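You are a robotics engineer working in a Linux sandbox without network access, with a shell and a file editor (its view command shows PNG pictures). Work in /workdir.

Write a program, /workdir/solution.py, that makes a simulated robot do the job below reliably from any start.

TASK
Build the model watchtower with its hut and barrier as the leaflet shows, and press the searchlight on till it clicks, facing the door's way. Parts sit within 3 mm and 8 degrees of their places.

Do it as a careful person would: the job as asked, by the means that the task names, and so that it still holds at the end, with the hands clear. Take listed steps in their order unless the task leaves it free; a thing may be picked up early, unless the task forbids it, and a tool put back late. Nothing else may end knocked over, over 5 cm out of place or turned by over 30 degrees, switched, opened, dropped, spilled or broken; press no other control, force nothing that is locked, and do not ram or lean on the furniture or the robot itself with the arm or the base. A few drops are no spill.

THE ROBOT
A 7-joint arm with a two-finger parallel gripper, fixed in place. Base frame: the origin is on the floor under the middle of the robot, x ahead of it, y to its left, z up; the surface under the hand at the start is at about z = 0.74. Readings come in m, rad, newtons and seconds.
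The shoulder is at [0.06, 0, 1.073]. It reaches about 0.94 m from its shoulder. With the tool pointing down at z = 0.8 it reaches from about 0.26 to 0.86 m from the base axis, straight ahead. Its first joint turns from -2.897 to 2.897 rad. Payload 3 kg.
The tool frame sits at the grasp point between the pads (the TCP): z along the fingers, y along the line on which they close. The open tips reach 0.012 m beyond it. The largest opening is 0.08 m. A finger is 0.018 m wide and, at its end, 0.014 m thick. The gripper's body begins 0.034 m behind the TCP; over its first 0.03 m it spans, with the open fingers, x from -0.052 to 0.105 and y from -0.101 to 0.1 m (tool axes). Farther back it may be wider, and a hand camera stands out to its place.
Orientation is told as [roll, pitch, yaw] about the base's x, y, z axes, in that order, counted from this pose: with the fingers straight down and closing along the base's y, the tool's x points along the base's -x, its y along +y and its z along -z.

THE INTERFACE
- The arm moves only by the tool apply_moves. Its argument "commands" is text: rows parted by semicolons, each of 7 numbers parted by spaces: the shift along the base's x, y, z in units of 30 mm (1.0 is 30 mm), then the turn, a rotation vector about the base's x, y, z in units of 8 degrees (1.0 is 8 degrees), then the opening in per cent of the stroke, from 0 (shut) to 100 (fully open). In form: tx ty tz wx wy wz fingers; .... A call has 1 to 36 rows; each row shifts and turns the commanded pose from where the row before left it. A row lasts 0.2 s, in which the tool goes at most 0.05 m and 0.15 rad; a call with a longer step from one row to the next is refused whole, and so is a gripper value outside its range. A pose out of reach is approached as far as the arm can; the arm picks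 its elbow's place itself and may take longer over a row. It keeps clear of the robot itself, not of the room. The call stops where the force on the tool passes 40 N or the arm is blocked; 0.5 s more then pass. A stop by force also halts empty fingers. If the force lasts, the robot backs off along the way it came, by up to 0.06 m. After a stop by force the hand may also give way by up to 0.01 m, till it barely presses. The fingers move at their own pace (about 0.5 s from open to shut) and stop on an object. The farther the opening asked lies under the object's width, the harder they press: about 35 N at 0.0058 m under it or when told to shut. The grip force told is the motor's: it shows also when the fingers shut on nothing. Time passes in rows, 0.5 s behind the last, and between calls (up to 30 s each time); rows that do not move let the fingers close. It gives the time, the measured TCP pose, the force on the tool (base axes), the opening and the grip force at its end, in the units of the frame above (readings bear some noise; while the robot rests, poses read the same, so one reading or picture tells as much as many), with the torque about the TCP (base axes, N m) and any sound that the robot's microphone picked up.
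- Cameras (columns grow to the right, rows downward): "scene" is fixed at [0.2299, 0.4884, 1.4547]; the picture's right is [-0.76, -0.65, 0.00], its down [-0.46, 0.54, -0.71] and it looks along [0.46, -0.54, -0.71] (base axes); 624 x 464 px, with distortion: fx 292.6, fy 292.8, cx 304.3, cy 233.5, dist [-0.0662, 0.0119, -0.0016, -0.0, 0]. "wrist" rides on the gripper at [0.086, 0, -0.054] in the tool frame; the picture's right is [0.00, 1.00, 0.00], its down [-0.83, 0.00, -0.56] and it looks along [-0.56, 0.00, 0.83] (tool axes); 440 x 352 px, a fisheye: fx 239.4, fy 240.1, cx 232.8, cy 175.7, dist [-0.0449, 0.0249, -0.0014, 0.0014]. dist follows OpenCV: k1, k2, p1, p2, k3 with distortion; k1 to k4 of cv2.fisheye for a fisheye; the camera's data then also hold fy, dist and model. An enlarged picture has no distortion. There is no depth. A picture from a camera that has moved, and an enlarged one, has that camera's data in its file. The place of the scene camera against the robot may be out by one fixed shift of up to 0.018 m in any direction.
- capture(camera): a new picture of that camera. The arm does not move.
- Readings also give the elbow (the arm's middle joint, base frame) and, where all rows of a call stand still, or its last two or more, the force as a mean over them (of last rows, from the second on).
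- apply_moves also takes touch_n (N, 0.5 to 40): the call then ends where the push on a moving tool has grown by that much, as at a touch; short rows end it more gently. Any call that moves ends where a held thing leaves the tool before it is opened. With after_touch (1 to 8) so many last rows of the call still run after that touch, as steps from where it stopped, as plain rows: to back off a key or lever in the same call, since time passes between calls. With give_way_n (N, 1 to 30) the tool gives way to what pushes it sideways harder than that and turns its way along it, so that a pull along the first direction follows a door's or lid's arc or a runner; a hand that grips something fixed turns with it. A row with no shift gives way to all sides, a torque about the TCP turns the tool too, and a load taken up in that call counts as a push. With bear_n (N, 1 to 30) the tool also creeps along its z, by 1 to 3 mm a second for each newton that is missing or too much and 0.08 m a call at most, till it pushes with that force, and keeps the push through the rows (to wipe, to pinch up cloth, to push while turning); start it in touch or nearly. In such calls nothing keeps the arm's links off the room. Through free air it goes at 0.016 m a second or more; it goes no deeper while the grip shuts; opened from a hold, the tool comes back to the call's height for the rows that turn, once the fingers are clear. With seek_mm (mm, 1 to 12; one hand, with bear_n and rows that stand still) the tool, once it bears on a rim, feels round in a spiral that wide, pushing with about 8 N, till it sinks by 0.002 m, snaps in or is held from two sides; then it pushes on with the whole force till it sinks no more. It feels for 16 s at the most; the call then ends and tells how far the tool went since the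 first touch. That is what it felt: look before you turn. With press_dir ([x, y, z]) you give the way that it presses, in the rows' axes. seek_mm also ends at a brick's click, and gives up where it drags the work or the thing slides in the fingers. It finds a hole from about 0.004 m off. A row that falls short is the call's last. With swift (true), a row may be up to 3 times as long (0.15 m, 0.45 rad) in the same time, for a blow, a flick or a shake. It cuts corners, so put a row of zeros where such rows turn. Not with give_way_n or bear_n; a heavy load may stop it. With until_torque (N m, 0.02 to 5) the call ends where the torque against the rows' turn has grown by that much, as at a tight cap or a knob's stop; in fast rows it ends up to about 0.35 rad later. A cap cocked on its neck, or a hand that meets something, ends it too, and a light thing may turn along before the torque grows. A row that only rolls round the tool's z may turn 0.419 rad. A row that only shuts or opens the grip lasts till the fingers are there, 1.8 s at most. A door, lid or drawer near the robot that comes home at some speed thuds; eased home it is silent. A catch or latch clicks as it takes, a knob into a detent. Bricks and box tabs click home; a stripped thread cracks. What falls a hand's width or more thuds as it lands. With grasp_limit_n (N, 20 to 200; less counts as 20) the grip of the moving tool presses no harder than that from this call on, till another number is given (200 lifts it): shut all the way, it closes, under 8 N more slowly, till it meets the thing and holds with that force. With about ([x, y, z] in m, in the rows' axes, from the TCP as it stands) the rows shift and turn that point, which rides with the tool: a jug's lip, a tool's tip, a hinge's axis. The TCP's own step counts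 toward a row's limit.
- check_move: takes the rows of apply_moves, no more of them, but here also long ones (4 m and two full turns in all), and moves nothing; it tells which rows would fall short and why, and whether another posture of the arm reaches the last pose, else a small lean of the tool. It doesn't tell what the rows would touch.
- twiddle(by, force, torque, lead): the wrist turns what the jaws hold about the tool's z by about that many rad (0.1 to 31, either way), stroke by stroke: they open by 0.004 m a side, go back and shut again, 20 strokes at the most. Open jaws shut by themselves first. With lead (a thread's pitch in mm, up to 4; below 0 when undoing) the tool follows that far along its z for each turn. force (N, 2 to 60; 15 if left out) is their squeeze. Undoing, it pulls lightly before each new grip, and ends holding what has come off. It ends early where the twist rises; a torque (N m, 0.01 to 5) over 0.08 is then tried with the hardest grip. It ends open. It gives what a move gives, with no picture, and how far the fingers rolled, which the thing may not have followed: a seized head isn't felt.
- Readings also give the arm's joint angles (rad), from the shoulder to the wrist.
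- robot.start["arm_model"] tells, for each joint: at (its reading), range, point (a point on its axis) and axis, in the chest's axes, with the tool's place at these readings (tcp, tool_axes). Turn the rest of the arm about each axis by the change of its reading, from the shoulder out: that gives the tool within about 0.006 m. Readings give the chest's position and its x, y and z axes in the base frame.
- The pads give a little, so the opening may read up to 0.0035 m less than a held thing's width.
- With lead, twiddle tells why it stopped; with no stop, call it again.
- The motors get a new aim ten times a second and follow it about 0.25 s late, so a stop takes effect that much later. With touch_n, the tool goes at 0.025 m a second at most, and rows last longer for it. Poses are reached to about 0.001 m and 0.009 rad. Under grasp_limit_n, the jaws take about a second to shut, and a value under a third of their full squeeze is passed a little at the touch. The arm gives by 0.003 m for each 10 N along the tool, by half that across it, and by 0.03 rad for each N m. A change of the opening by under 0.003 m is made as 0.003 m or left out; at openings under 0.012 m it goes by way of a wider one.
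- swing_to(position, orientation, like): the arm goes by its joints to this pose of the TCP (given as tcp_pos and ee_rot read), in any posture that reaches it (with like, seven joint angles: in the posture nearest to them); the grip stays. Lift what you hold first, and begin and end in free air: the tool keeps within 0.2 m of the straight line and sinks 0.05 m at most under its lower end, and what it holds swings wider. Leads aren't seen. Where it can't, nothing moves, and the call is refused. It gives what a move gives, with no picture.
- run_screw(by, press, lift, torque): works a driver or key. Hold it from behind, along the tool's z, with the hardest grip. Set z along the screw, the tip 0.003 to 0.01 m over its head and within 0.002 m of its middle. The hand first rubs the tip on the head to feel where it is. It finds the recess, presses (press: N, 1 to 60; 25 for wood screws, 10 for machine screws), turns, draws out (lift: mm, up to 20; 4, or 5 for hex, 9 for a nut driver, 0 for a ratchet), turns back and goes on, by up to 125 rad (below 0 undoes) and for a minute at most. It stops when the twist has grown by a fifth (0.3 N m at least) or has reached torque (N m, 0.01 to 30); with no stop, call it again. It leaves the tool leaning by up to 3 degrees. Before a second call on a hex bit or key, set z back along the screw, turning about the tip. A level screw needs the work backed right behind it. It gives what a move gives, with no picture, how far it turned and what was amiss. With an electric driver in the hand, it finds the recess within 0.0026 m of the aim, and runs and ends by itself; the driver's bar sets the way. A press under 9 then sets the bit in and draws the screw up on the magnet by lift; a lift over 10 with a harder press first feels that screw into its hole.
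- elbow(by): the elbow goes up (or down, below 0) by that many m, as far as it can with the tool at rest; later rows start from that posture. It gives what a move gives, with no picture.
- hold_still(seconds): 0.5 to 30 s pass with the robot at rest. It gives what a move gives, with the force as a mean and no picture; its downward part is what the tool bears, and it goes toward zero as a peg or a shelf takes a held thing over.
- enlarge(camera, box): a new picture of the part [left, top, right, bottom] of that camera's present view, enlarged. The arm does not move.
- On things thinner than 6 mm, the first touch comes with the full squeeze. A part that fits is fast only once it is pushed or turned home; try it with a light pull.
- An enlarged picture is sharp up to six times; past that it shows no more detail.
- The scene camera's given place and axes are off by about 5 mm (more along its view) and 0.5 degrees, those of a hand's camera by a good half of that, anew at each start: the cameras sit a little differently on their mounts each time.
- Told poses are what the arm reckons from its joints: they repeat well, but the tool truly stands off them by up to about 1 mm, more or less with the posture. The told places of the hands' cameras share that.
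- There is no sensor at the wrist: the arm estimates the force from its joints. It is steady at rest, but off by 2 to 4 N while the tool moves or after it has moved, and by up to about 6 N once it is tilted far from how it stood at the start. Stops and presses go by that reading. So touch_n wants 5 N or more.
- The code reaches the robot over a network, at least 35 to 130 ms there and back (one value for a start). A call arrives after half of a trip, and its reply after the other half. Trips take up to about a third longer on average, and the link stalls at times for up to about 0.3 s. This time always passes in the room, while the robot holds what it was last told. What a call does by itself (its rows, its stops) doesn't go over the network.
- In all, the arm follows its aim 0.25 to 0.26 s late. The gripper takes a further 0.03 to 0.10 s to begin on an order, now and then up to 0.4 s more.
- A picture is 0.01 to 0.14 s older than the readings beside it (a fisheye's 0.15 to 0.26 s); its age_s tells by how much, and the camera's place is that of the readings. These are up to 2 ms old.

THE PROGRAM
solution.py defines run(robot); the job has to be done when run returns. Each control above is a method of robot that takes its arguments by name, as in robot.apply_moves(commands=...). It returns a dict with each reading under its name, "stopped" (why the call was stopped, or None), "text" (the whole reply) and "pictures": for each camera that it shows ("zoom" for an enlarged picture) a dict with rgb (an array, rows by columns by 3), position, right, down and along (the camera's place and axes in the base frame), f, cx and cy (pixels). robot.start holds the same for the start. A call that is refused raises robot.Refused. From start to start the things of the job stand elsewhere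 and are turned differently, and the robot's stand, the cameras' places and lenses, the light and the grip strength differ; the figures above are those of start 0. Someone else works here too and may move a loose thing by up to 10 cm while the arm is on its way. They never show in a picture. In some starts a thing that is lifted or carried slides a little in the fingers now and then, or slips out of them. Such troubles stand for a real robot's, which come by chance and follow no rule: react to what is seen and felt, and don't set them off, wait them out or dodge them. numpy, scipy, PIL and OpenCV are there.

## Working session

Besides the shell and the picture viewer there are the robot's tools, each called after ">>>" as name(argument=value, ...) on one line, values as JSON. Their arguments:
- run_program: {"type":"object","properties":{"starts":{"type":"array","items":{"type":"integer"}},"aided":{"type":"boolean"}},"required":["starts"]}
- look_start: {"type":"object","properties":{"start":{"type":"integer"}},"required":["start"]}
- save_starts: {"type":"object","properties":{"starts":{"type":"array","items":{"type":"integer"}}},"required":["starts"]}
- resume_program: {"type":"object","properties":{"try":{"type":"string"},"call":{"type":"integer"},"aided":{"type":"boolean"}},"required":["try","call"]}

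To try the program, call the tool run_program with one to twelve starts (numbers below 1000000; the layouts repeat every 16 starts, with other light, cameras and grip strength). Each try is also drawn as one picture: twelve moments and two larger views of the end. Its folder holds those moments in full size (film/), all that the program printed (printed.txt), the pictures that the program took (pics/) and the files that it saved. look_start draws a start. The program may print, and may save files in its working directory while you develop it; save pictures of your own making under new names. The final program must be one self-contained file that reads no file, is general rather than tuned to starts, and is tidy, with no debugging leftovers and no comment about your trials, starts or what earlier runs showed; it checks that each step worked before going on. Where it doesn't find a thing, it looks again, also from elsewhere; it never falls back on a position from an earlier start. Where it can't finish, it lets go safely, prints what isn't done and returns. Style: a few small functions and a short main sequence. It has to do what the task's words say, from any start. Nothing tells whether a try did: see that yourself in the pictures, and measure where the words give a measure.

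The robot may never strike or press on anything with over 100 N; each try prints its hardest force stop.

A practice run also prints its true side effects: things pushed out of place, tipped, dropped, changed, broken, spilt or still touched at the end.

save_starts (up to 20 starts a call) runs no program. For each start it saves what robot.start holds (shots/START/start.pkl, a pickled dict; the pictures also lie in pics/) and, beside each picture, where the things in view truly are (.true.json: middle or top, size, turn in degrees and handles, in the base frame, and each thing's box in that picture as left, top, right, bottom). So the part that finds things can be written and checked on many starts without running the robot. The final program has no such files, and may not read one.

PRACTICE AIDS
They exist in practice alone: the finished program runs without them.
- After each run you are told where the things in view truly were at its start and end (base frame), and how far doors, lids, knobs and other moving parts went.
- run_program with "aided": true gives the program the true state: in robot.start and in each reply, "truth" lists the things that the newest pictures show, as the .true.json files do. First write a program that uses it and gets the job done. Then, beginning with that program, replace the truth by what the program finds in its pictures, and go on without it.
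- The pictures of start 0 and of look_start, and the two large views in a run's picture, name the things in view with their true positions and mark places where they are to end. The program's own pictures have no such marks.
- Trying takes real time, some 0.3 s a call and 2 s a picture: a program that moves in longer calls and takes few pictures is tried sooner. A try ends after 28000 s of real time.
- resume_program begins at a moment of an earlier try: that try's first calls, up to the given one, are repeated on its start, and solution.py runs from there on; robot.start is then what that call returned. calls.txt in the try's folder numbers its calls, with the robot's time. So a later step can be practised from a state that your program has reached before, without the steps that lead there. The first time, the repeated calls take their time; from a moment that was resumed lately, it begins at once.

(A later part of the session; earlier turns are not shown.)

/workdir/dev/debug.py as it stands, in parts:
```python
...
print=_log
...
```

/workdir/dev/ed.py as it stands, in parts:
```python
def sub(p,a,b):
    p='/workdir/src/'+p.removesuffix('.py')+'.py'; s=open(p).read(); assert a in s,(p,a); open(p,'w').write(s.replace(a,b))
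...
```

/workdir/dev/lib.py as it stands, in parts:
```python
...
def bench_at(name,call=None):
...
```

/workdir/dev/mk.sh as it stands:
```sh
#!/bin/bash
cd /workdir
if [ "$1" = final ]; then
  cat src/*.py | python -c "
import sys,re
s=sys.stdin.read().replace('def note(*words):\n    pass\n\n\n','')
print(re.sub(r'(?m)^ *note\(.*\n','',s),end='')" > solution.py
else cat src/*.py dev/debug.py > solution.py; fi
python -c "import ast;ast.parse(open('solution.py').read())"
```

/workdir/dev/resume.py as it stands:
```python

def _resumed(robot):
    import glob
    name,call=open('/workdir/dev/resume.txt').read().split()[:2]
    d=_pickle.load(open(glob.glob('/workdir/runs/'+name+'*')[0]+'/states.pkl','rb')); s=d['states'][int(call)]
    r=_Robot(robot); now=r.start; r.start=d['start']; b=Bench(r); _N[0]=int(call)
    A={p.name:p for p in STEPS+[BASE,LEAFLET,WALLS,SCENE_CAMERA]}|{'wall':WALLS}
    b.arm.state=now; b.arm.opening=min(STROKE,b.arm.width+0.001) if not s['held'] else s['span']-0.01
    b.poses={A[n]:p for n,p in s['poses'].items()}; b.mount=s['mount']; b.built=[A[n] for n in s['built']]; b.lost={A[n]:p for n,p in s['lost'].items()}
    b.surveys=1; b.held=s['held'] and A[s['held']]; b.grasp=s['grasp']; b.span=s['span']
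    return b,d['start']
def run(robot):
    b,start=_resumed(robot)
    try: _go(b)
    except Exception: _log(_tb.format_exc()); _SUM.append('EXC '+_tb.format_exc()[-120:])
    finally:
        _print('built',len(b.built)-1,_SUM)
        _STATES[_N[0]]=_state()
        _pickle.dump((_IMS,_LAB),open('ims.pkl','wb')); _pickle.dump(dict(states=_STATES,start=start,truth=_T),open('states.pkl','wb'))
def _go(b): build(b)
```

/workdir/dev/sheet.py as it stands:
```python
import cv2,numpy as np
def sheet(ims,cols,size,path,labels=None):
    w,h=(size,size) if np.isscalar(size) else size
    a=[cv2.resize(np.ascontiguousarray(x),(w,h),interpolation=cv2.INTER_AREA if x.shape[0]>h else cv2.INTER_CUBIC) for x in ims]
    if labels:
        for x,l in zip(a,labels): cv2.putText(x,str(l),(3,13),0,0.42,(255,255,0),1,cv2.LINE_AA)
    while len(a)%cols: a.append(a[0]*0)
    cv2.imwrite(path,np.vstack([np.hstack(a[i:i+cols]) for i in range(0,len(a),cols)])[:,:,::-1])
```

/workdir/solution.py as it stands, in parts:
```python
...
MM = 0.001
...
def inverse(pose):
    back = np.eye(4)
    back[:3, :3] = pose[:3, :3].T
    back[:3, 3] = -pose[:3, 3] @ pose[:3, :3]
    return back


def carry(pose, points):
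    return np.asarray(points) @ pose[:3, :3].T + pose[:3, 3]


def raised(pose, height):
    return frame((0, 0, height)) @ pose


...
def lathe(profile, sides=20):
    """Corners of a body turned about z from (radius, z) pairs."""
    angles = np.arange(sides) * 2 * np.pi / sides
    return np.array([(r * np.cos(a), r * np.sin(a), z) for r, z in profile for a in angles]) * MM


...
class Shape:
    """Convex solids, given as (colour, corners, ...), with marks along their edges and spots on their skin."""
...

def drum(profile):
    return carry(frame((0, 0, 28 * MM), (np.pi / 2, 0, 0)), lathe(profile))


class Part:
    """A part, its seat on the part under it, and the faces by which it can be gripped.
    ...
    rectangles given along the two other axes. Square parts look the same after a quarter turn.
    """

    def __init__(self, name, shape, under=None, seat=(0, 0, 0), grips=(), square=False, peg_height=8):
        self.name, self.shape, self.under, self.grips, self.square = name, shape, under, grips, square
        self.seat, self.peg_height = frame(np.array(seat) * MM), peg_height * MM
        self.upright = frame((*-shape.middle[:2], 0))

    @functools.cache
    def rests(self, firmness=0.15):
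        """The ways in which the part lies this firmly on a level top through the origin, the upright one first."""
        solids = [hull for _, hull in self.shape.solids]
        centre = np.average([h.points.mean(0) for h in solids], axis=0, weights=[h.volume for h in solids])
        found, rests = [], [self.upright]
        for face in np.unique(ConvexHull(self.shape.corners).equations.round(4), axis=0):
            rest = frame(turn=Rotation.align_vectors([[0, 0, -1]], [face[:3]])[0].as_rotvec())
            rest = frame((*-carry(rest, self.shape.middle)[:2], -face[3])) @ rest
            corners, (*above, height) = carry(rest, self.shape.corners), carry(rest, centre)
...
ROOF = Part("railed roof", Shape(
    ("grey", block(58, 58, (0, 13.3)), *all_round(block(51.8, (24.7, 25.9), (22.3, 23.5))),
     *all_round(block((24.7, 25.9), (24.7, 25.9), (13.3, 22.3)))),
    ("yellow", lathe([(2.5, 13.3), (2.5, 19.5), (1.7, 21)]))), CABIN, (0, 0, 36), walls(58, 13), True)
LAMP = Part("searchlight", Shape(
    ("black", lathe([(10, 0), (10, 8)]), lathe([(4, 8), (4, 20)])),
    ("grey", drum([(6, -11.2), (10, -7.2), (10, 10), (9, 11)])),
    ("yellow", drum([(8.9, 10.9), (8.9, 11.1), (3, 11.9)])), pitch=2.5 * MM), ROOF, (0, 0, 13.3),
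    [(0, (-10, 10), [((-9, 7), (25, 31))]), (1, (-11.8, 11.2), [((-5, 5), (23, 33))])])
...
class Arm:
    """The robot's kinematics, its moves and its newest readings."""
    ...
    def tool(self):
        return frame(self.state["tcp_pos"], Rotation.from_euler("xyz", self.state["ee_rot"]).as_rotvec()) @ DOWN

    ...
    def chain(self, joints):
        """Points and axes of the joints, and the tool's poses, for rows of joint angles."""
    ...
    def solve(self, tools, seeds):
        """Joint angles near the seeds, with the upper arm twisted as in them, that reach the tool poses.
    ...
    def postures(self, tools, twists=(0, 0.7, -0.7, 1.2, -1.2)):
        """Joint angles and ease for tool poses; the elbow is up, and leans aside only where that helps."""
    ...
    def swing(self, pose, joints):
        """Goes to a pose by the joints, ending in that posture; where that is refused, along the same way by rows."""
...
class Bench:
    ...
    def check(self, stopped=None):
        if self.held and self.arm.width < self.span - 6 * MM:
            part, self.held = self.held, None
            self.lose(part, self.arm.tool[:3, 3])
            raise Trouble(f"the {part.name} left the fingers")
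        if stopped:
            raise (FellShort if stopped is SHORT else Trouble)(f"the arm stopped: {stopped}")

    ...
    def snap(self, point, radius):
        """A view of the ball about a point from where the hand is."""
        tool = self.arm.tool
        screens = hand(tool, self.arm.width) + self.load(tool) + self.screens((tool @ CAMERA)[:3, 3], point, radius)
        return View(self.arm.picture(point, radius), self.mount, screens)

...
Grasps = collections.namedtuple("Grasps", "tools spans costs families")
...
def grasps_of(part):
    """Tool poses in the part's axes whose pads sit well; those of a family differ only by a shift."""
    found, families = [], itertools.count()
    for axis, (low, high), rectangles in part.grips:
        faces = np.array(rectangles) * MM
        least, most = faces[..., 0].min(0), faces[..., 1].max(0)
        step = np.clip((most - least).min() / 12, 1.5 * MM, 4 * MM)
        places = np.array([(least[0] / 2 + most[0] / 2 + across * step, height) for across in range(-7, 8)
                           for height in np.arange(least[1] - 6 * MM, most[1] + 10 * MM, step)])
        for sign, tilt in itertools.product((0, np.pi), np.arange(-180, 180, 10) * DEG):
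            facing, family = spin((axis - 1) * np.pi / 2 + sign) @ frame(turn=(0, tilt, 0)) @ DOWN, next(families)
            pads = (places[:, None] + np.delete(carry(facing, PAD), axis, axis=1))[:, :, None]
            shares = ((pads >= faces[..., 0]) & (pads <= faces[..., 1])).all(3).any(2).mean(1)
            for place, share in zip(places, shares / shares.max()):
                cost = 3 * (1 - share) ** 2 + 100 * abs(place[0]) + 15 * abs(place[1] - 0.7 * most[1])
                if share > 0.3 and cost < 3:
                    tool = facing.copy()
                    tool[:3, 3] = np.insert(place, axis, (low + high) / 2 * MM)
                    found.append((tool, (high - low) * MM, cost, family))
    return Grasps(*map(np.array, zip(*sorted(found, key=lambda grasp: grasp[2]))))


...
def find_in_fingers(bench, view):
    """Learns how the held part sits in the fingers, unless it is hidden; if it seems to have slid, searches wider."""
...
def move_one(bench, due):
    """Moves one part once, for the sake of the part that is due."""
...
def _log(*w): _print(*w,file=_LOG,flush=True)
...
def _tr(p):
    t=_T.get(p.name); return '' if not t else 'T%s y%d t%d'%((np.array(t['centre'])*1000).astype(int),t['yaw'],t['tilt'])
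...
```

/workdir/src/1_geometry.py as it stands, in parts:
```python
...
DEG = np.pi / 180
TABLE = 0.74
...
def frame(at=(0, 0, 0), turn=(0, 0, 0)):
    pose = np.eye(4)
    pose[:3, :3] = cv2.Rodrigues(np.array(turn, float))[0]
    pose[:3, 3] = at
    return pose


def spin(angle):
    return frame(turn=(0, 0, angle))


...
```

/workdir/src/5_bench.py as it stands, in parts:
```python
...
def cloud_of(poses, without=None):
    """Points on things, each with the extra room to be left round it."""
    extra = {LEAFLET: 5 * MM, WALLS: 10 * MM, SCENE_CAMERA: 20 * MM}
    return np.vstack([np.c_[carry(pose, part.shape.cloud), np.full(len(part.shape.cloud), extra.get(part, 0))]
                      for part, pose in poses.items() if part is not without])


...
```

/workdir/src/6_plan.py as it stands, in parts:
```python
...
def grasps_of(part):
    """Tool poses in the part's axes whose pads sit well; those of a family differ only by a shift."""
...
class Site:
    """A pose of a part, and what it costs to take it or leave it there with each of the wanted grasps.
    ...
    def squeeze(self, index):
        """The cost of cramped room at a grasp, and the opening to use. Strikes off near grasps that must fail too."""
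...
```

```bash
cd /workdir; cat runs/039_start219/log.txt | cut -c1-200; ls runs/039_start219 runs/039_start219/film
```

```text
313 616s plan searchlight STOP grasp [ 9.  -0.3 32. ] z[-0.9  0.  -0.5] x[-0.5  0.   0.9] span23 open39/39 goal[458.8 354.7 740.8] up1.0 j3 -0.7/0.0 cpu39
318 652s take searchlight [0.6 0.4 0.2] [ 0.1 -0.3  0.7] m0.72/0.22 [ 651.9 -165.6  750.4] T[ 651 -164  750] y127 t90
321 658s grip -0.6 24.8 [0.3, 0.0, 0.4]
peek w -0.6 up 0.01 [ 639.7 -169.3  798.6]
323 659s held searchlight [-1.5 -0.6  0.3] [-0.2  0.2  0. ] m0.80/0.09
   grasp [ 8.   0.4 30.2] [-8.6 -0.  -5.1]
peek w -0.6 up 0.02 [ 566.8 -150.1  924. ]
325 663s held searchlight [-1.9 -0.9  1. ] [ 0.3 -1.1  0. ] m0.79/0.11
   grasp [ 8.   0.5 29.5] [-8.7 -0.  -4.9]
peek w -0.6 up 0.53 [512.9 228.4 890.1]
327 665s held searchlight [-0.8 -1.8  1.9] [ 1.5 -0.8 -0.8] m0.82/0.13
   grasp [ 9.  -0.7 28.9] [-8.8 -0.  -4.7]
  #328 swing_to None {'heard': 'thud'}
TROUBLE the searchlight left the fingers
runs/039_start219:
calls.txt
film
film.png
ims.pkl
log.txt
pics
printed.txt
solution.py
states.pkl

runs/039_start219/film:
00_0s.png
01_25s.png
02_51s.png
03_82s.png
04_113s.png
05_146s.png
06_201s.png
07_263s.png
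08_341s.png
09_428s.png
10_537s.png
11_667s.png
```

```bash
cd /workdir; cat > dev/x_lamp.py <<'E'

_swing=Arm.swing
def _peek(b):
    if b.held and b.arm.width>b.span-6*MM:
        g=b.grasp; m=carry(b.arm.tool@inverse(g),b.held.shape.middle)
        v=b.snap(m,0.035); _log('peek w %.1f'%((b.arm.width-b.span)/MM),'up %.2f'%(b.arm.tool@inverse(g))[2,2],b.arm.tool[:3,3]/MM,b.arm.joints,_tr(LAMP))
        try: find_in_fingers(b,v)
        except Trouble as t: _log(t)
        b.grasp=g
def _sw(self,pose,joints):
    b=_B[0]
    if not b.held: return _swing(self,pose,joints)
    _log('SWING',self.joints,joints)
    if (self.tool@inverse(b.grasp))[2,2]>0.3:
        for q in np.linspace(self.joints,joints,7)[1:-1]:
            r=_swing(self,self.chain(q[None])[2][0],q); b.check(r); _peek(b)
    r=_swing(self,pose,joints); _peek(b); return r
Arm.swing=_sw
def _go(b):
    try: move_one(b,LAMP)
    except Trouble as t: _log('TROUBLE',t)
E
echo "038_start219 311" > dev/resume.txt; dev/mk.sh; cat dev/resume.py dev/x_lamp.py >> solution.py
```

```text
(no output)
```

>>> resume_program(try="038_start219", call=311, aided=true)

```text
start 219: the program ran to its end; ended at 691 s after 40 calls; force stops 0; side effects: none; picture: runs/040_start219/film.png
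truly, at the start (base frame, m): tower base middle [0.729, 0.183, 0.755], turned -90.0 degrees; door storey middle [0.565, -0.144, 0.77], turned -94.0 degrees; slit storey middle [0.563, 0.452, 0.763], turned 146.0 degrees; window storey middle [0.599, 0.092, 0.766], turned -8.0 degrees; tower ledge middle [0.528, 0.339, 0.751], turned -58.0 degrees; lookout cabin middle [0.76, 0.355, 0.762], turned -94.0 degrees; railed roof middle [0.704, 0.017, 0.752], turned -120.0 degrees; door stair middle [0.751, 0.467, 0.749], turned -28.0 degrees; sentry hut middle [0.572, 0.209, 0.764], turned -122.0 degrees; pointed roof middle [0.547, -0.073, 0.751], turned -114.0 degrees; striped barrier middle [0.473, 0.041, 0.752], turned -29.0 degrees; searchlight middle [0.651, -0.164, 0.75], turned 127.0 degrees
truly, at the end (base frame, m): tower base middle [0.729, 0.183, 0.755], turned -90.0 degrees; door storey middle [0.749, 0.218, 0.792], turned -90.0 degrees; slit storey middle [0.749, 0.218, 0.837], turned 90.0 degrees; window storey middle [0.749, 0.218, 0.878], turned 0.0 degrees; tower ledge middle [0.75, 0.218, 0.908], turned -90.0 degrees; lookout cabin middle [0.75, 0.217, 0.933], turned -90.0 degrees; railed roof middle [0.75, 0.217, 0.959], turned -90.0 degrees; door stair middle [0.714, 0.218, 0.771], turned -90.0 degrees; sentry hut middle [0.757, 0.135, 0.786], turned -90.0 degrees; pointed roof middle [0.757, 0.135, 0.815], turned 0.0 degrees; striped barrier middle [0.687, 0.148, 0.774], turned -90.0 degrees; searchlight middle [0.458, 0.358, 0.759], turned 100.0 degrees
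built 10 ['stop:searchlight']
```

```bash
cd /workdir; cat runs/040_start219/log.txt | cut -c1-170
```

```text
313 616s plan searchlight STOP grasp [ 9.  -0.3 32. ] z[-0.9  0.  -0.5] x[-0.5  0.   0.9] span23 open39/39 goal[458.8 354.7 740.8] up1.0 j3 -0.7/0.0 cpu34
318 652s take searchlight [-0.1  0.1  0.1] [ 0.4 -1.2  0.6] m0.82/0.22 [ 651.2 -165.9  750. ] T[ 651 -164  750] y127 t90
321 658s grip -0.6 25.1 [0.5, 0.7, 0.9]
SWING [ 0.3  0.7 -0.6  2.1  1.7  0.6 -2. ] [ 0.4  0.1 -0.6  2.4  1.2  0.4 -1.7]
peek w -0.6 up -0.00 [ 565.6 -151.2  924.5] [ 0.3  0.1 -0.6  2.4  1.2  0.4 -1.7] T[ 579 -146  915] y9 t90
324 663s held searchlight [-0.7 -1.   0.8] [-0.  -0.   0.2] m0.81/0.09
SWING [ 0.3  0.1 -0.6  2.4  1.2  0.4 -1.7] [ 0.7  0.3 -0.3  2.1  0.3  1.1 -1.1]
peek w -0.6 up 0.51 [513.1 230.2 891.9] [ 0.7  0.3 -0.3  2.1  0.3  1.1 -1.1] T[509 238 878] y44 t59
326 665s held searchlight [-0.4 -1.9  0.9] [ 0.1 -0.1  0. ] m0.81/0.12
SWING [ 0.7  0.3 -0.3  2.1  0.3  1.1 -1.1] [ 1.1  0.5  0.   1.8 -0.6  1.7 -0.5]
peek w -0.6 up 0.63 [482.  259.5 888.8] [ 0.7  0.3 -0.2  2.1  0.2  1.2 -1. ] T[477 265 874] y55 t50
328 666s held searchlight [-0.2 -1.3  1.1] [ 0.3 -0.2 -0.1] m0.82/0.12
peek w -0.6 up 0.75 [455.6 282.1 890.2] [ 0.8  0.4 -0.2  2.   0.   1.3 -0.9] T[449 285 875] y65 t41
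330 668s held searchlight [ 0.1 -1.8  1.4] [-0.2 -0.1  0.1] m0.83/0.12
peek w -0.6 up 0.85 [433.6 301.2 895.4] [ 0.9  0.4 -0.1  2.  -0.1  1.4 -0.8] T[427 300 880] y75 t31
332 669s held searchlight [-0.1 -1.6  1.5] [-0.1 -0.1  0.1] m0.85/0.12
peek w -0.6 up 0.93 [417.1 318.3 905.4] [ 1.   0.4 -0.1  1.9 -0.3  1.5 -0.7] T[413 314 890] y84 t21
334 670s held searchlight [ 0.2 -1.3  1.5] [-0.  -0.1  0.1] m0.84/0.12
peek w -0.6 up 0.98 [404.6 338.7 918.9] [ 1.   0.5 -0.   1.9 -0.4  1.6 -0.6] T[402 332 905] y92 t11
336 671s held searchlight [-0.1 -1.7  1.1] [-0.4 -0.1  0.2] m0.83/0.12
peek w -0.6 up 1.00 [393.5 362.3 937.5] [ 1.1  0.5 -0.   1.8 -0.5  1.7 -0.5] T[394 354 924] y98 t1
338 673s held searchlight [-0.2 -0.9  1.9] [ 0.1 -0.   0.1] m0.88/0.12
340 674s held searchlight [-0.1 -1.9  1.4] [-0.3 -0.1  0. ] m0.77/0.12
342 678s held searchlight [ 0.7 -2.  -1.5] [-1.4 -0.1  0.2] m0.78/0.10
342 678s aim [-1.1  2.3  1.9] [ 1.5  0.  -0.4]
343 681s down T [-0.6  1.7  1. ] [ 0.2  0.1 -0.2] [0.3, 0.4, 2.1]
347 685s after searchlight [-0.6  1.1  0.3] [0.4 0.1 2.1] m0.80/0.22 [458.5 355.7 760.1] T[458 358 759] y100 t0
351 691s after searchlight [-0.8  1.3 -0.2] [0.4 0.3 0.5] m0.72/0.45 [458.4 355.9 759.6] T[458 358 759] y100 t0
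```

```bash
cd /workdir; cat > tmp/l2.py <<'E'
import sys; sys.path.insert(0,'/workdir/dev')
from lib import *
b=bench_at('038_start219',311)
g=grasps_of(LAMP); print(len(g.tools))
now=cloud_of(b.obstacles,LAMP)
lying=b.poses[LAMP]; print(lying)
axis=np.einsum('nij,nj->ni',np.array([inverse(t) for t in g.tools]),np.tile([0,0,.028,1],(len(g.tools),1)))[:,:3]/MM
margin=np.minimum(12-axis[:,2],9-np.abs(axis[:,0]))
ygrip=np.abs(g.spans-.023)<1e-4
for name,pose in (('real',lying),('near',frame((.58,.0,lying[2,3]))@spin(1.0)@frame(-lying[:3,3])@lying)):
  src=Site(b,LAMP,pose,now)
  ok=[i for i in np.flatnonzero(ygrip&(src.strain<np.inf)&(np.abs(g.tools[:,2,2])>0.2)) if src.squeeze(i)[0]<np.inf]
  for lean in (0,10,15,20):
    best={}
    for s in (1,-1):
      rim=frame((s*.01,0,0)); l=rim@frame(turn=(0,s*lean*DEG,0))@inverse(rim)
      for turn in range(0,360,90):
        t=Site(b,LAMP,frame((.5,.3,TABLE+.0005))@spin(turn*DEG)@l,now,src.strain<np.inf)
        for i in ok:
            if t.strain[i]<np.inf and t.squeeze(i)[0]<np.inf:
                k=int(margin[i]); c=src.squeeze(i)[0]+t.squeeze(i)[0]
                if k not in best or c<best[k][0]: best[k]=(c,i,s)
    print(name,'lean',lean)
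    for k in sorted(best)[-4:]:
        c,i,s=best[k]; print('   m%.1f room cost %.1f gcost %.1f'%(margin[i],c,g.costs[i]),g.tools[i,:3,3]/MM,g.tools[i,:3,2],g.tools[i,:3,0],s)
E
time OMP_NUM_THREADS=1 python tmp/l2.py
```

```text
26840
[[ 0.02 -0.3  -0.95  0.67]
 [ 0.    0.95 -0.3  -0.16]
 [ 1.    0.    0.02  0.75]
 [ 0.    0.    0.    1.  ]]
real lean 0
   m3.7 room cost 1.9 gcost 1.1 [ 9.  -0.3 29. ] [-0.87  0.   -0.5 ] [-0.5   0.    0.87] 1
   m4.1 room cost 2.4 gcost 1.0 [ 9.  -0.3 27.5] [-0.87  0.   -0.5 ] [-0.5   0.    0.87] 1
   m5.0 room cost 3.1 gcost 0.9 [ 7.5 -0.3 29. ] [-0.87  0.   -0.5 ] [-0.5   0.    0.87] 1
   m6.0 room cost 7.6 gcost 0.7 [ 6.  -0.3 30.5] [-0.64  0.   -0.77] [ 0.77 -0.   -0.64] 1
real lean 10
   m3.7 room cost 0.0 gcost 1.1 [ 9.  -0.3 29. ] [-0.87  0.   -0.5 ] [-0.5   0.    0.87] -1
   m4.1 room cost 0.0 gcost 1.0 [ 9.  -0.3 27.5] [-0.87  0.   -0.5 ] [-0.5   0.    0.87] -1
   m5.0 room cost 1.3 gcost 0.9 [ 7.5 -0.3 29. ] [-0.87  0.   -0.5 ] [-0.5   0.    0.87] -1
   m6.0 room cost 3.4 gcost 0.7 [ 6.  -0.3 29. ] [-0.94  0.   -0.34] [-0.34  0.    0.94] -1
real lean 15
   m3.7 room cost 0.0 gcost 1.1 [ 9.  -0.3 29. ] [-0.87  0.   -0.5 ] [-0.5   0.    0.87] -1
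   m4.1 room cost 0.0 gcost 1.0 [ 9.  -0.3 27.5] [-0.87  0.   -0.5 ] [-0.5   0.    0.87] -1
   m5.1 room cost 0.6 gcost 0.8 [ 7.5 -0.3 27.5] [-0.94  0.   -0.34] [-0.34  0.    0.94] -1
   m6.0 room cost 2.4 gcost 0.7 [ 6.  -0.3 29. ] [-0.94  0.   -0.34] [-0.34  0.    0.94] -1
real lean 20
   m3.7 room cost 0.0 gcost 1.0 [ 9.  -0.3 27.5] [-0.94  0.   -0.34] [-0.34  0.    0.94] -1
   m4.1 room cost 0.0 gcost 1.0 [ 9.  -0.3 27.5] [-0.87  0.   -0.5 ] [-0.5   0.    0.87] -1
   m5.1 room cost 0.6 gcost 0.8 [ 7.5 -0.3 27.5] [-0.94  0.   -0.34] [-0.34  0.    0.94] -1
   m6.0 room cost 2.4 gcost 0.7 [ 6.  -0.3 29. ] [-0.94  0.   -0.34] [-0.34  0.    0.94] -1
near lean 0
   m3.7 room cost 1.9 gcost 1.1 [ 9.  -0.3 29. ] [-0.87  0.   -0.5 ] [-0.5   0.    0.87] 1
   m4.1 room cost 2.4 gcost 1.0 [ 9.  -0.3 27.5] [-0.87  0.   -0.5 ] [-0.5   0.    0.87] 1
   m5.0 room cost 3.1 gcost 0.9 [ 7.5 -0.3 29. ] [-0.87  0.   -0.5 ] [-0.5   0.    0.87] 1
   m6.0 room cost 7.6 gcost 0.7 [ 6.  -0.3 30.5] [-0.64  0.   -0.77] [ 0.77 -0.   -0.64] 1
near lean 10
   m3.7 room cost 0.0 gcost 1.1 [ 9.  -0.3 29. ] [-0.87  0.   -0.5 ] [-0.5   0.    0.87] -1
   m4.1 room cost 0.0 gcost 1.0 [ 9.  -0.3 27.5] [-0.87  0.   -0.5 ] [-0.5   0.    0.87] -1
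   m5.0 room cost 1.3 gcost 0.9 [ 7.5 -0.3 29. ] [-0.87  0.   -0.5 ] [-0.5   0.    0.87] -1
   m6.0 room cost 3.4 gcost 0.7 [ 6.  -0.3 29. ] [-0.94  0.   -0.34] [-0.34  0.    0.94] -1
near lean 15
   m3.7 room cost 0.0 gcost 1.1 [ 9.  -0.3 29. ] [-0.87  0.   -0.5 ] [-0.5   0.    0.87] -1
   m4.1 room cost 0.0 gcost 1.0 [ 9.  -0.3 27.5] [-0.87  0.   -0.5 ] [-0.5   0.    0.87] -1
   m5.1 room cost 0.6 gcost 0.8 [ 7.5 -0.3 27.5] [-0.94  0.   -0.34] [-0.34  0.    0.94] -1
   m6.0 room cost 2.4 gcost 0.7 [ 6.  -0.3 29. ] [-0.94  0.   -0.34] [-0.34  0.    0.94] -1
near lean 20
   m3.7 room cost 0.0 gcost 1.0 [ 9.  -0.3 27.5] [-0.94  0.   -0.34] [-0.34  0.    0.94] -1
   m4.1 room cost 0.0 gcost 1.0 [ 9.  -0.3 27.5] [-0.87  0.   -0.5 ] [-0.5   0.    0.87] -1
   m5.1 room cost 0.6 gcost 0.8 [ 7.5 -0.3 27.5] [-0.94  0.   -0.34] [-0.34  0.    0.94] -1
   m6.0 room cost 2.4 gcost 0.7 [ 6.  -0.3 29. ] [-0.94  0.   -0.34] [-0.34  0.    0.94] -1
real	4m27.531s
user	4m24.699s
sys	0m0.235s
```

```bash
cd /workdir; cat > tmp/e.py <<'E'
import sys; sys.path.insert(0,'/workdir/dev')
from ed import *
sub('6_plan','''@functools.cache
def grasps_of(part):''','''def deep_enough(part, tool):
    """Whether a grasp takes the searchlight's rounded drum well within the rim of the pads."""
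    if part is not LAMP:
        return True
    across, _, along = carry(inverse(tool), DRUM[:3, 3])
    return abs(across) < 5.5 * MM and along < 7.7 * MM


@functools.cache
def grasps_of(part):''')
sub('6_plan','''                    found.append((tool, (high - low) * MM, cost, family))
    return Grasps(*map(np.array, zip(*sorted(found, key=lambda grasp: grasp[2]))))''','''                    found.append((tool, (high - low) * MM, cost, family))
    found = [grasp for grasp in found if deep_enough(part, grasp[0])]
    return Grasps(*map(np.array, zip(*sorted(found, key=lambda grasp: grasp[2]))))''')
sub('2_kit','''def drum(profile):
    return carry(frame((0, 0, 28 * MM), (np.pi / 2, 0, 0)), lathe(profile))


''','')
sub('2_kit','''LAMP = Part("searchlight", Shape(''','''DRUM = frame((0, 0, 28 * MM), (np.pi / 2, 0, 0))
LAMP = Part("searchlight", Shape(''')
sub('2_kit','''    ("grey", drum([(6, -11.2), (10, -7.2), (10, 10), (9, 11)])),
    ("yellow", drum([(8.9, 10.9), (8.9, 11.1), (3, 11.9)])), pitch=2.5 * MM), ROOF, (0, 0, 13.3),''','''    ("grey", carry(DRUM, lathe([(6, -11.2), (10, -7.2), (10, 10), (9, 11)]))),
    ("yellow", carry(DRUM, lathe([(8.9, 10.9), (8.9, 11.1), (3, 11.9)]))), pitch=2.5 * MM), ROOF, (0, 0, 13.3),''')
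E
cat dev/ed.py; cp -r src tmp/src_038; python tmp/e.py
cat > dev/x_lamp.py <<'E'

def _go(b):
    try: move_one(b,LAMP)
    except Trouble as t: _log('TROUBLE',t)
E
echo "038_start219 311" > dev/resume.txt; dev/mk.sh; cat dev/resume.py dev/x_lamp.py >> solution.py
```

```text
def sub(p,a,b):
    p='/workdir/src/'+p.removesuffix('.py')+'.py'; s=open(p).read(); assert a in s,(p,a); open(p,'w').write(s.replace(a,b))
def between(p,a,b,new):
    p='/workdir/src/'+p.removesuffix('.py')+'.py'; s=open(p).read(); i=s.index(a); j=s.index(b,i) if b else len(s); open(p,'w').write(s[:i]+new+s[j:])
```

>>> resume_program(try="038_start219", call=311, aided=true)

```text
start 219: the program ran to its end; ended at 664 s after 13 calls; force stops 0; side effects: none; picture: runs/041_start219/film.png
truly, at the start (base frame, m): tower base middle [0.729, 0.183, 0.755], turned -90.0 degrees; door storey middle [0.565, -0.144, 0.77], turned -94.0 degrees; slit storey middle [0.563, 0.452, 0.763], turned 146.0 degrees; window storey middle [0.599, 0.092, 0.766], turned -8.0 degrees; tower ledge middle [0.528, 0.339, 0.751], turned -58.0 degrees; lookout cabin middle [0.76, 0.355, 0.762], turned -94.0 degrees; railed roof middle [0.704, 0.017, 0.752], turned -120.0 degrees; door stair middle [0.751, 0.467, 0.749], turned -28.0 degrees; sentry hut middle [0.572, 0.209, 0.764], turned -122.0 degrees; pointed roof middle [0.547, -0.073, 0.751], turned -114.0 degrees; striped barrier middle [0.473, 0.041, 0.752], turned -29.0 degrees; searchlight middle [0.651, -0.164, 0.75], turned 127.0 degrees
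truly, at the end (base frame, m): tower base middle [0.729, 0.183, 0.755], turned -90.0 degrees; door storey middle [0.749, 0.218, 0.792], turned -90.0 degrees; slit storey middle [0.749, 0.218, 0.837], turned 90.0 degrees; window storey middle [0.749, 0.218, 0.878], turned 0.0 degrees; tower ledge middle [0.75, 0.218, 0.908], turned -90.0 degrees; lookout cabin middle [0.75, 0.217, 0.933], turned -90.0 degrees; railed roof middle [0.75, 0.217, 0.959], turned -90.0 degrees; door stair middle [0.714, 0.218, 0.771], turned -90.0 degrees; sentry hut middle [0.757, 0.135, 0.786], turned -90.0 degrees; pointed roof middle [0.757, 0.135, 0.815], turned 0.0 degrees; striped barrier middle [0.687, 0.148, 0.774], turned -90.0 degrees; searchlight middle [0.488, 0.046, 0.754], turned 126.0 degrees; leaflet middle [0.926, 0.165, 0.873], turned -89.0 degrees
built 10 ['stop:searchlight']
```

```bash
cd /workdir; cat runs/041_start219/log.txt | cut -c1-170; tail -22 runs/041_start219/calls.txt
```

```text
313 616s plan searchlight STOP grasp [ 9.  -0.3 27.5] z[-0.9  0.  -0.5] x[-0.5  0.   0.9] span23 open39/39 goal[458.8 354.7 740.8] up1.0 j3 -0.7/0.0 cpu32
318 652s take searchlight [0.2 0.6 0.2] [ 0.2 -0.6  0.8] m0.79/0.22 [ 651.5 -165.5  750.3] T[ 651 -164  750] y127 t90
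321 658s grip -0.6 24.8 [-0.2, -0.3, 0.9]
  ~324 like [ 0.7  0.3 -0.3  2.1  0.3  1.1 -1.1] got [ 0.5  0.2 -0.5  2.3  0.7  0.7 -1.3] from [ 0.4  0.1 -0.7  2.4  1.2  0.4 -1.6]
  #324 swing_to the held thing left the tool; the commanded pose is now the measured one {'heard': 'thud'}
TROUBLE the searchlight left the fingers
303 598.4 s enlarge
304 606.0 s apply_moves
305 607.0 s apply_moves
306 608.9 s apply_moves
307 609.9 s apply_moves
308 610.0 s enlarge
309 612.1 s swing_to
310 613.9 s swing_to
311 614.0 s enlarge
312 615.7 s swing_to
313 615.9 s enlarge
314 646.7 s apply_moves
315 649.0 s swing_to
316 651.1 s swing_to
317 652.0 s swing_to
318 652.2 s enlarge
319 653.3 s apply_moves
320 656.7 s apply_moves
321 657.7 s apply_moves
322 659.2 s apply_moves
323 662.6 s swing_to
324 664.2 s swing_to
```

```bash
cd /workdir; cat > dev/x_lamp.py <<'E'

def _go(b):
    mode=open('/workdir/dev/resume.txt').read().split()[2:]
    def shake(b,plan):
        arm=b.arm
        t=raised(plan.goal,.12)@b.grasp; A=arm.solve([raised(arm.tool,.1)],arm.joints)[0][0]; B=arm.solve([t],plan.postures[1])[0][0]
        b.check(arm.swing(arm.chain(A[None])[2][0],A)); _log(A,B)
        for step in map(float,mode):
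            for goal in (B,A):
                for q in np.linspace(arm.joints,goal,int(np.abs(goal-arm.joints).max()/step)+2)[1:]:
                    b.check(arm.swing(arm.chain(q[None])[2][0],q))
            v=b.snap(carry(arm.tool@inverse(b.grasp),LAMP.shape.middle),0.035); g=b.grasp; find_in_fingers(b,v); b.grasp=g
            _log('round',step,'w %.1f'%((arm.width-b.span)/MM))
        b.held=None
    globals()['put']=shake
    try: move_one(b,LAMP)
    except Trouble as t: _log('TROUBLE',_N[0],b.arm.state['time'],t)
E
echo "038_start219 311 .3 .3 .3 .3 1.2 1.2 1.2 1.2 1.2 1.2" > dev/resume.txt; dev/mk.sh; cat dev/resume.py dev/x_lamp.py >> solution.py
```

```text
(no output)
```

>>> resume_program(try="038_start219", call=311, aided=true)

```text
start 219: the program ran to its end; ended at 802 s after 102 calls; force stops 0; side effects: tower lamp is still touched; picture: runs/042_start219/film.png
truly, at the start (base frame, m): tower base middle [0.729, 0.183, 0.755], turned -90.0 degrees; door storey middle [0.565, -0.144, 0.77], turned -94.0 degrees; slit storey middle [0.563, 0.452, 0.763], turned 146.0 degrees; window storey middle [0.599, 0.092, 0.766], turned -8.0 degrees; tower ledge middle [0.528, 0.339, 0.751], turned -58.0 degrees; lookout cabin middle [0.76, 0.355, 0.762], turned -94.0 degrees; railed roof middle [0.704, 0.017, 0.752], turned -120.0 degrees; door stair middle [0.751, 0.467, 0.749], turned -28.0 degrees; sentry hut middle [0.572, 0.209, 0.764], turned -122.0 degrees; pointed roof middle [0.547, -0.073, 0.751], turned -114.0 degrees; striped barrier middle [0.473, 0.041, 0.752], turned -29.0 degrees; searchlight middle [0.651, -0.164, 0.75], turned 127.0 degrees
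truly, at the end (base frame, m): tower base middle [0.729, 0.183, 0.755], turned -90.0 degrees; door storey middle [0.749, 0.218, 0.792], turned -90.0 degrees; slit storey middle [0.749, 0.218, 0.837], turned 90.0 degrees; window storey middle [0.749, 0.218, 0.878], turned 0.0 degrees; tower ledge middle [0.75, 0.218, 0.908], turned -90.0 degrees; lookout cabin middle [0.75, 0.217, 0.933], turned -90.0 degrees; railed roof middle [0.75, 0.217, 0.959], turned -90.0 degrees; door stair middle [0.714, 0.218, 0.771], turned -90.0 degrees; sentry hut middle [0.757, 0.135, 0.786], turned -90.0 degrees; pointed roof middle [0.757, 0.135, 0.815], turned 0.0 degrees; striped barrier middle [0.687, 0.148, 0.774], turned -90.0 degrees; searchlight middle [0.656, -0.162, 0.882], turned 16.0 degrees; leaflet middle [0.926, 0.165, 0.873], turned -89.0 degrees
built 10 ['stop:searchlight']
```

```bash
cd /workdir; cat runs/042_start219/log.txt | cut -c1-170; echo "038_start216 384 1.2 1.2 1.2 1.2 1.2 1.2 1.2 1.2 1.2 1.2" > dev/resume.txt
```

```text
313 616s plan searchlight STOP grasp [ 9.  -0.3 27.5] z[-0.9  0.  -0.5] x[-0.5  0.   0.9] span23 open39/39 goal[458.8 354.7 740.8] up1.0 j3 -0.7/0.0 cpu31
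318 651s take searchlight [0.2 0.9 0.2] [ 0.3 -0.8  0.7] m0.81/0.22 [ 651.5 -165.2  750.2] T[ 651 -164  750] y127 t90
321 657s grip -0.6 24.6 [0.5, -0.2, 0.4]
[ 0.3  0.4 -0.6  2.2  1.3  0.5 -1.7] [ 1.   0.7  0.   1.6 -0.6  1.7 -0.5]
338 679s held searchlight [-0.9 -1.1  0.1] [-0.2  0.4  0.2] m0.84/0.14
round 0.3 w -0.6
353 699s held searchlight [ 1.7  0.1 -3.3] [-0.5  1.5  0.2] m0.78/0.13
round 0.3 w -0.6
368 717s held searchlight [ 1.3 -0.1 -3.5] [-0.6  1.9  0.2] m0.79/0.13
round 0.3 w -0.6
383 737s held searchlight [ 1.4 -0.2 -3.6] [-0.6  1.9  0.3] m0.80/0.13
round 0.3 w -0.6
388 748s held searchlight [ 1.4  0.2 -3.5] [-0.6  1.8  0.2] m0.79/0.13
round 1.2 w -0.6
393 758s held searchlight [ 1.7  0.2 -2.6] [ 0.1 -0.5  0.1] m0.72/0.14
round 1.2 w -0.6
398 768s held searchlight [ 2.8  0.6 -4.7] [-0.9  2.4  0.2] m0.79/0.13
round 1.2 w -1.0
403 779s held searchlight [ 1.5 -0.3 -5.5] [-0.9  2.8  0.2] m0.77/0.14
round 1.2 w -1.0
408 790s held searchlight [ 3.5  0.5 -4.9] [-0.9  2.4  0.2] m0.79/0.12
round 1.2 w -1.0
413 802s held searchlight [ 4.4  1.3 -6.1] [-1.   3.   0.1] m0.81/0.12
round 1.2 w -1.0
```

>>> resume_program(try="038_start216", call=384, aided=true)

```text
start 216: the program ran to its end; ended at 815 s after 101 calls; force stops 0; side effects: tower roof on the floor; tower lamp is still touched; picture: runs/043_start216/film.png
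truly, at the start (base frame, m): tower base middle [0.624, 0.146, 0.755], turned -4.0 degrees; door storey middle [0.388, -0.013, 0.77], turned -176.0 degrees; slit storey middle [0.564, 0.476, 0.763], turned -6.0 degrees; window storey middle [0.71, 0.004, 0.766], turned 119.0 degrees; tower ledge middle [0.529, 0.327, 0.751], turned 59.0 degrees; lookout cabin middle [0.727, 0.281, 0.762], turned -3.0 degrees; railed roof middle [0.768, 0.188, 0.752], turned -12.0 degrees; door stair middle [0.785, 0.452, 0.749], turned 96.0 degrees; sentry hut middle [0.636, 0.33, 0.764], turned 42.0 degrees; pointed roof middle [0.766, -0.108, 0.751], turned 88.0 degrees; striped barrier middle [0.507, -0.07, 0.752], turned -70.0 degrees; searchlight middle [0.584, -0.001, 0.75], turned -129.0 degrees
truly, at the end (base frame, m): tower base middle [0.624, 0.146, 0.755], turned -4.0 degrees; door storey middle [0.507, 0.166, 0.776], turned -171.0 degrees; slit storey middle [0.461, 0.158, 0.764], turned -170.0 degrees; window storey middle [0.405, 0.154, 0.762], turned 8.0 degrees; tower ledge middle [0.343, 0.156, 0.751], turned 89.0 degrees; door stair middle [0.588, 0.134, 0.771], turned -5.0 degrees; sentry hut middle [0.675, 0.17, 0.786], turned -5.0 degrees; pointed roof middle [0.675, 0.17, 0.815], turned 86.0 degrees; striped barrier middle [0.656, 0.101, 0.774], turned -5.0 degrees; searchlight middle [0.585, -0.001, 0.889], turned 14.0 degrees; leaflet middle [0.924, 0.167, 0.873], turned -92.0 degrees
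built 10 ['stop:searchlight']
```

```bash
cd /workdir; cat runs/043_start216/log.txt | cut -c1-170
```

```text
386 638s plan searchlight STOP grasp [ 7.5 -0.3 30.5] z[-0.6  0.  -0.8] x[ 0.8 -0.  -0.6] span23 open39/39 goal[454.3 357.1 742.3] up1.0 j3 0.0/0.0 cpu6
390 647s take searchlight [-0.9  0.1  0. ] [-0.4 -0.7  0.6] m0.80/0.25 [584.1  -0.1 750.6] T[584  -1 750] y-129 t90
393 653s grip -0.7 38.4 [0.0, 2.0, 2.1]
[-0.2  0.6  0.   1.8  0.6  1.5  0.5] [ 0.7  0.6  0.   1.6  0.   1.6 -3.1]
  #397 swing_to None {'heard': 'thud, thud'}
  #398 swing_to None {'heard': 'thud'}
404 672s held searchlight [0.6 0.  0.6] [-1.7 -1.   0. ] m0.79/0.15
round 1.2 w -0.7
413 688s held searchlight [-0.   0.1  0.9] [-1.7 -0.9  0.3] m0.80/0.15
round 1.2 w -0.7
422 704s held searchlight [ 0.3 -0.1  0.7] [-1.7 -0.9  0.3] m0.80/0.15
round 1.2 w -0.7
431 720s held searchlight [-0.1 -0.4  0.4] [-1.5 -0.9  0.2] m0.82/0.17
round 1.2 w -0.7
440 735s held searchlight [ 0.  -0.   0.6] [-1.6 -0.9  0.3] m0.80/0.15
round 1.2 w -0.7
449 751s held searchlight [ 0.4 -0.   0.9] [-1.6 -0.9  0.2] m0.79/0.15
round 1.2 w -0.7
458 767s held searchlight [ 0.  -0.1  1. ] [-1.6 -0.9  0.2] m0.80/0.15
round 1.2 w -0.7
467 783s held searchlight [ 0.2 -0.4  1. ] [-1.6 -0.9  0.3] m0.80/0.15
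round 1.2 w -0.7
476 799s held searchlight [0.3 0.2 0.5] [-1.6 -0.9  0.3] m0.79/0.15
round 1.2 w -0.7
485 815s held searchlight [-0.2 -0.1  0.8] [-1.6 -0.9  0.2] m0.80/0.15
round 1.2 w -0.7
```

```bash
cd /workdir; cat > tmp/r1.py <<'E'
import sys,re; sys.path.insert(0,'/workdir/dev')
from lib import *
import ast
for f in sorted(glob.glob('/workdir/runs/0[23]*/log.txt')):
    name=f.split('/')[-2]; b=None
    for l in open(f):
        if 'REFUSED' in l and 'like' in l:
            b=b or bench_at(name)
            k=ast.literal_eval(l[l.index('{'):l.index('}')+1]); q=np.array(k['like']); fr=np.array(ast.literal_eval(l[l.index('}')+1:].strip()))
            P=b.arm.chain(np.array([q,fr]))[0]
            print(name,l.split()[0],q,'elbow',P[0,3],'from j1 %.2f'%fr[0],P[1,3], 'sh',P[0,1][:2])
        elif 'meet the robot' in l: print(name,l[:150].strip())
E
OMP_NUM_THREADS=1 python tmp/r1.py | cut -c1-190; grep -c . runs/038_start221/calls.txt; ls pics start0/pics
```

```text
038_start215 #477 [-0.24 -0.94  0.    2.86  0.15  1.06 -0.77] elbow [-0.14  0.05  1.33] from j1 0.52 [0.14 0.04 1.39] sh [0.06 0.  ]
038_start218 #409 [ 2.31  1.24 -1.2   2.03  0.62  0.93  1.56] elbow [-0.09  0.28  1.15] from j1 2.46 [-0.02  0.16  1.35] sh [0.06 0.  ]
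038_start221 #445 [ 2.3   1.41 -1.2   1.14  0.78  1.37  1.76] elbow [-0.09  0.29  1.1 ] from j1 1.70 [0.07 0.25 1.28] sh [0.06 0.  ]
038_start221 #447 [ 2.3   1.44 -1.2   1.13  0.8   1.36  1.76] elbow [-0.09  0.29  1.08] from j1 2.10 [-0.05  0.3   1.16] sh [0.06 0.  ]
038_start221 #454 [ 2.23  0.66 -0.7   1.69 -0.03  1.13  2.02] elbow [-0.05  0.23  1.28] from j1 2.09 [-0.05  0.3   1.15] sh [0.06 0.  ]
038_start221 #475 [ 2.27  1.4  -1.2   1.12  0.79  1.47  1.92] elbow [-0.09  0.29  1.1 ] from j1 1.68 [0.08 0.25 1.28] sh [0.06 0.  ]
038_start221 #483 [ 2.48  0.88 -1.06  1.68  0.35  1.26  1.95] elbow [-0.11  0.22  1.24] from j1 2.26 [-0.09  0.29  1.11] sh [0.06 0.  ]
038_start221 #484 apply_moves None {'out of reach, approached as far as the arm can': "row 8 (row 8: the arm would meet the robot's body; short by 0.008 m and 0.
038_start221 #485 [ 2.27  1.4  -1.2   1.11  0.78  1.48  1.91] elbow [-0.09  0.29  1.1 ] from j1 2.26 [-0.07  0.26  1.22] sh [0.06 0.  ]
038_start221 #511 [ 2.29  1.39 -1.2   1.15  0.8   1.44  1.93] elbow [-0.09  0.29  1.1 ] from j1 1.68 [0.08 0.25 1.28] sh [0.06 0.  ]
038_start221 #513 [ 2.29  1.42 -1.2   1.14  0.82  1.43  1.93] elbow [-0.09  0.29  1.09] from j1 2.16 [-0.06  0.29  1.15] sh [0.06 0.  ]
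038_start221 #520 [ 2.35  0.72 -0.85  1.71  0.13  1.19  2.11] elbow [-0.07  0.22  1.27] from j1 2.18 [-0.07  0.29  1.14] sh [0.06 0.  ]
038_start221 #521 apply_moves None {'out of reach, approached as far as the arm can': "row 7 (row 7: the arm would meet the robot's body; short by 0.011 m and 0.
038_start221 #522 [ 2.29  1.39 -1.2   1.14  0.78  1.45  1.92] elbow [-0.09  0.29  1.1 ] from j1 2.30 [-0.09  0.26  1.19] sh [0.06 0.  ]
038_start221 #548 [ 2.34  1.34 -1.2   1.31  0.92  1.33  1.82] elbow [-0.1   0.28  1.11] from j1 1.71 [0.07 0.25 1.29] sh [0.06 0.  ]
038_start221 #550 [ 2.34  1.37 -1.2   1.3   0.95  1.32  1.82] elbow [-0.1   0.28  1.11] from j1 2.10 [-0.05  0.29  1.18] sh [0.06 0.  ]
038_start221 #557 [ 2.2   0.58 -0.68  1.78  0.11  1.06  2.14] elbow [-0.03  0.21  1.3 ] from j1 2.09 [-0.05  0.29  1.18] sh [0.06 0.  ]
038_start221 #558 apply_moves None {'out of reach, approached as far as the arm can': "row 9 (row 9: the arm would meet the robot's body; short by 0.011 m and 0.
038_start221 #559 [ 2.33  1.34 -1.2   1.29  0.91  1.34  1.84] elbow [-0.1   0.28  1.12] from j1 2.24 [-0.06  0.25  1.25] sh [0.06 0.  ]
550
pics:

start0/pics:
000_scene.json
000_scene.png
000_wrist.json
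000_wrist.png
```

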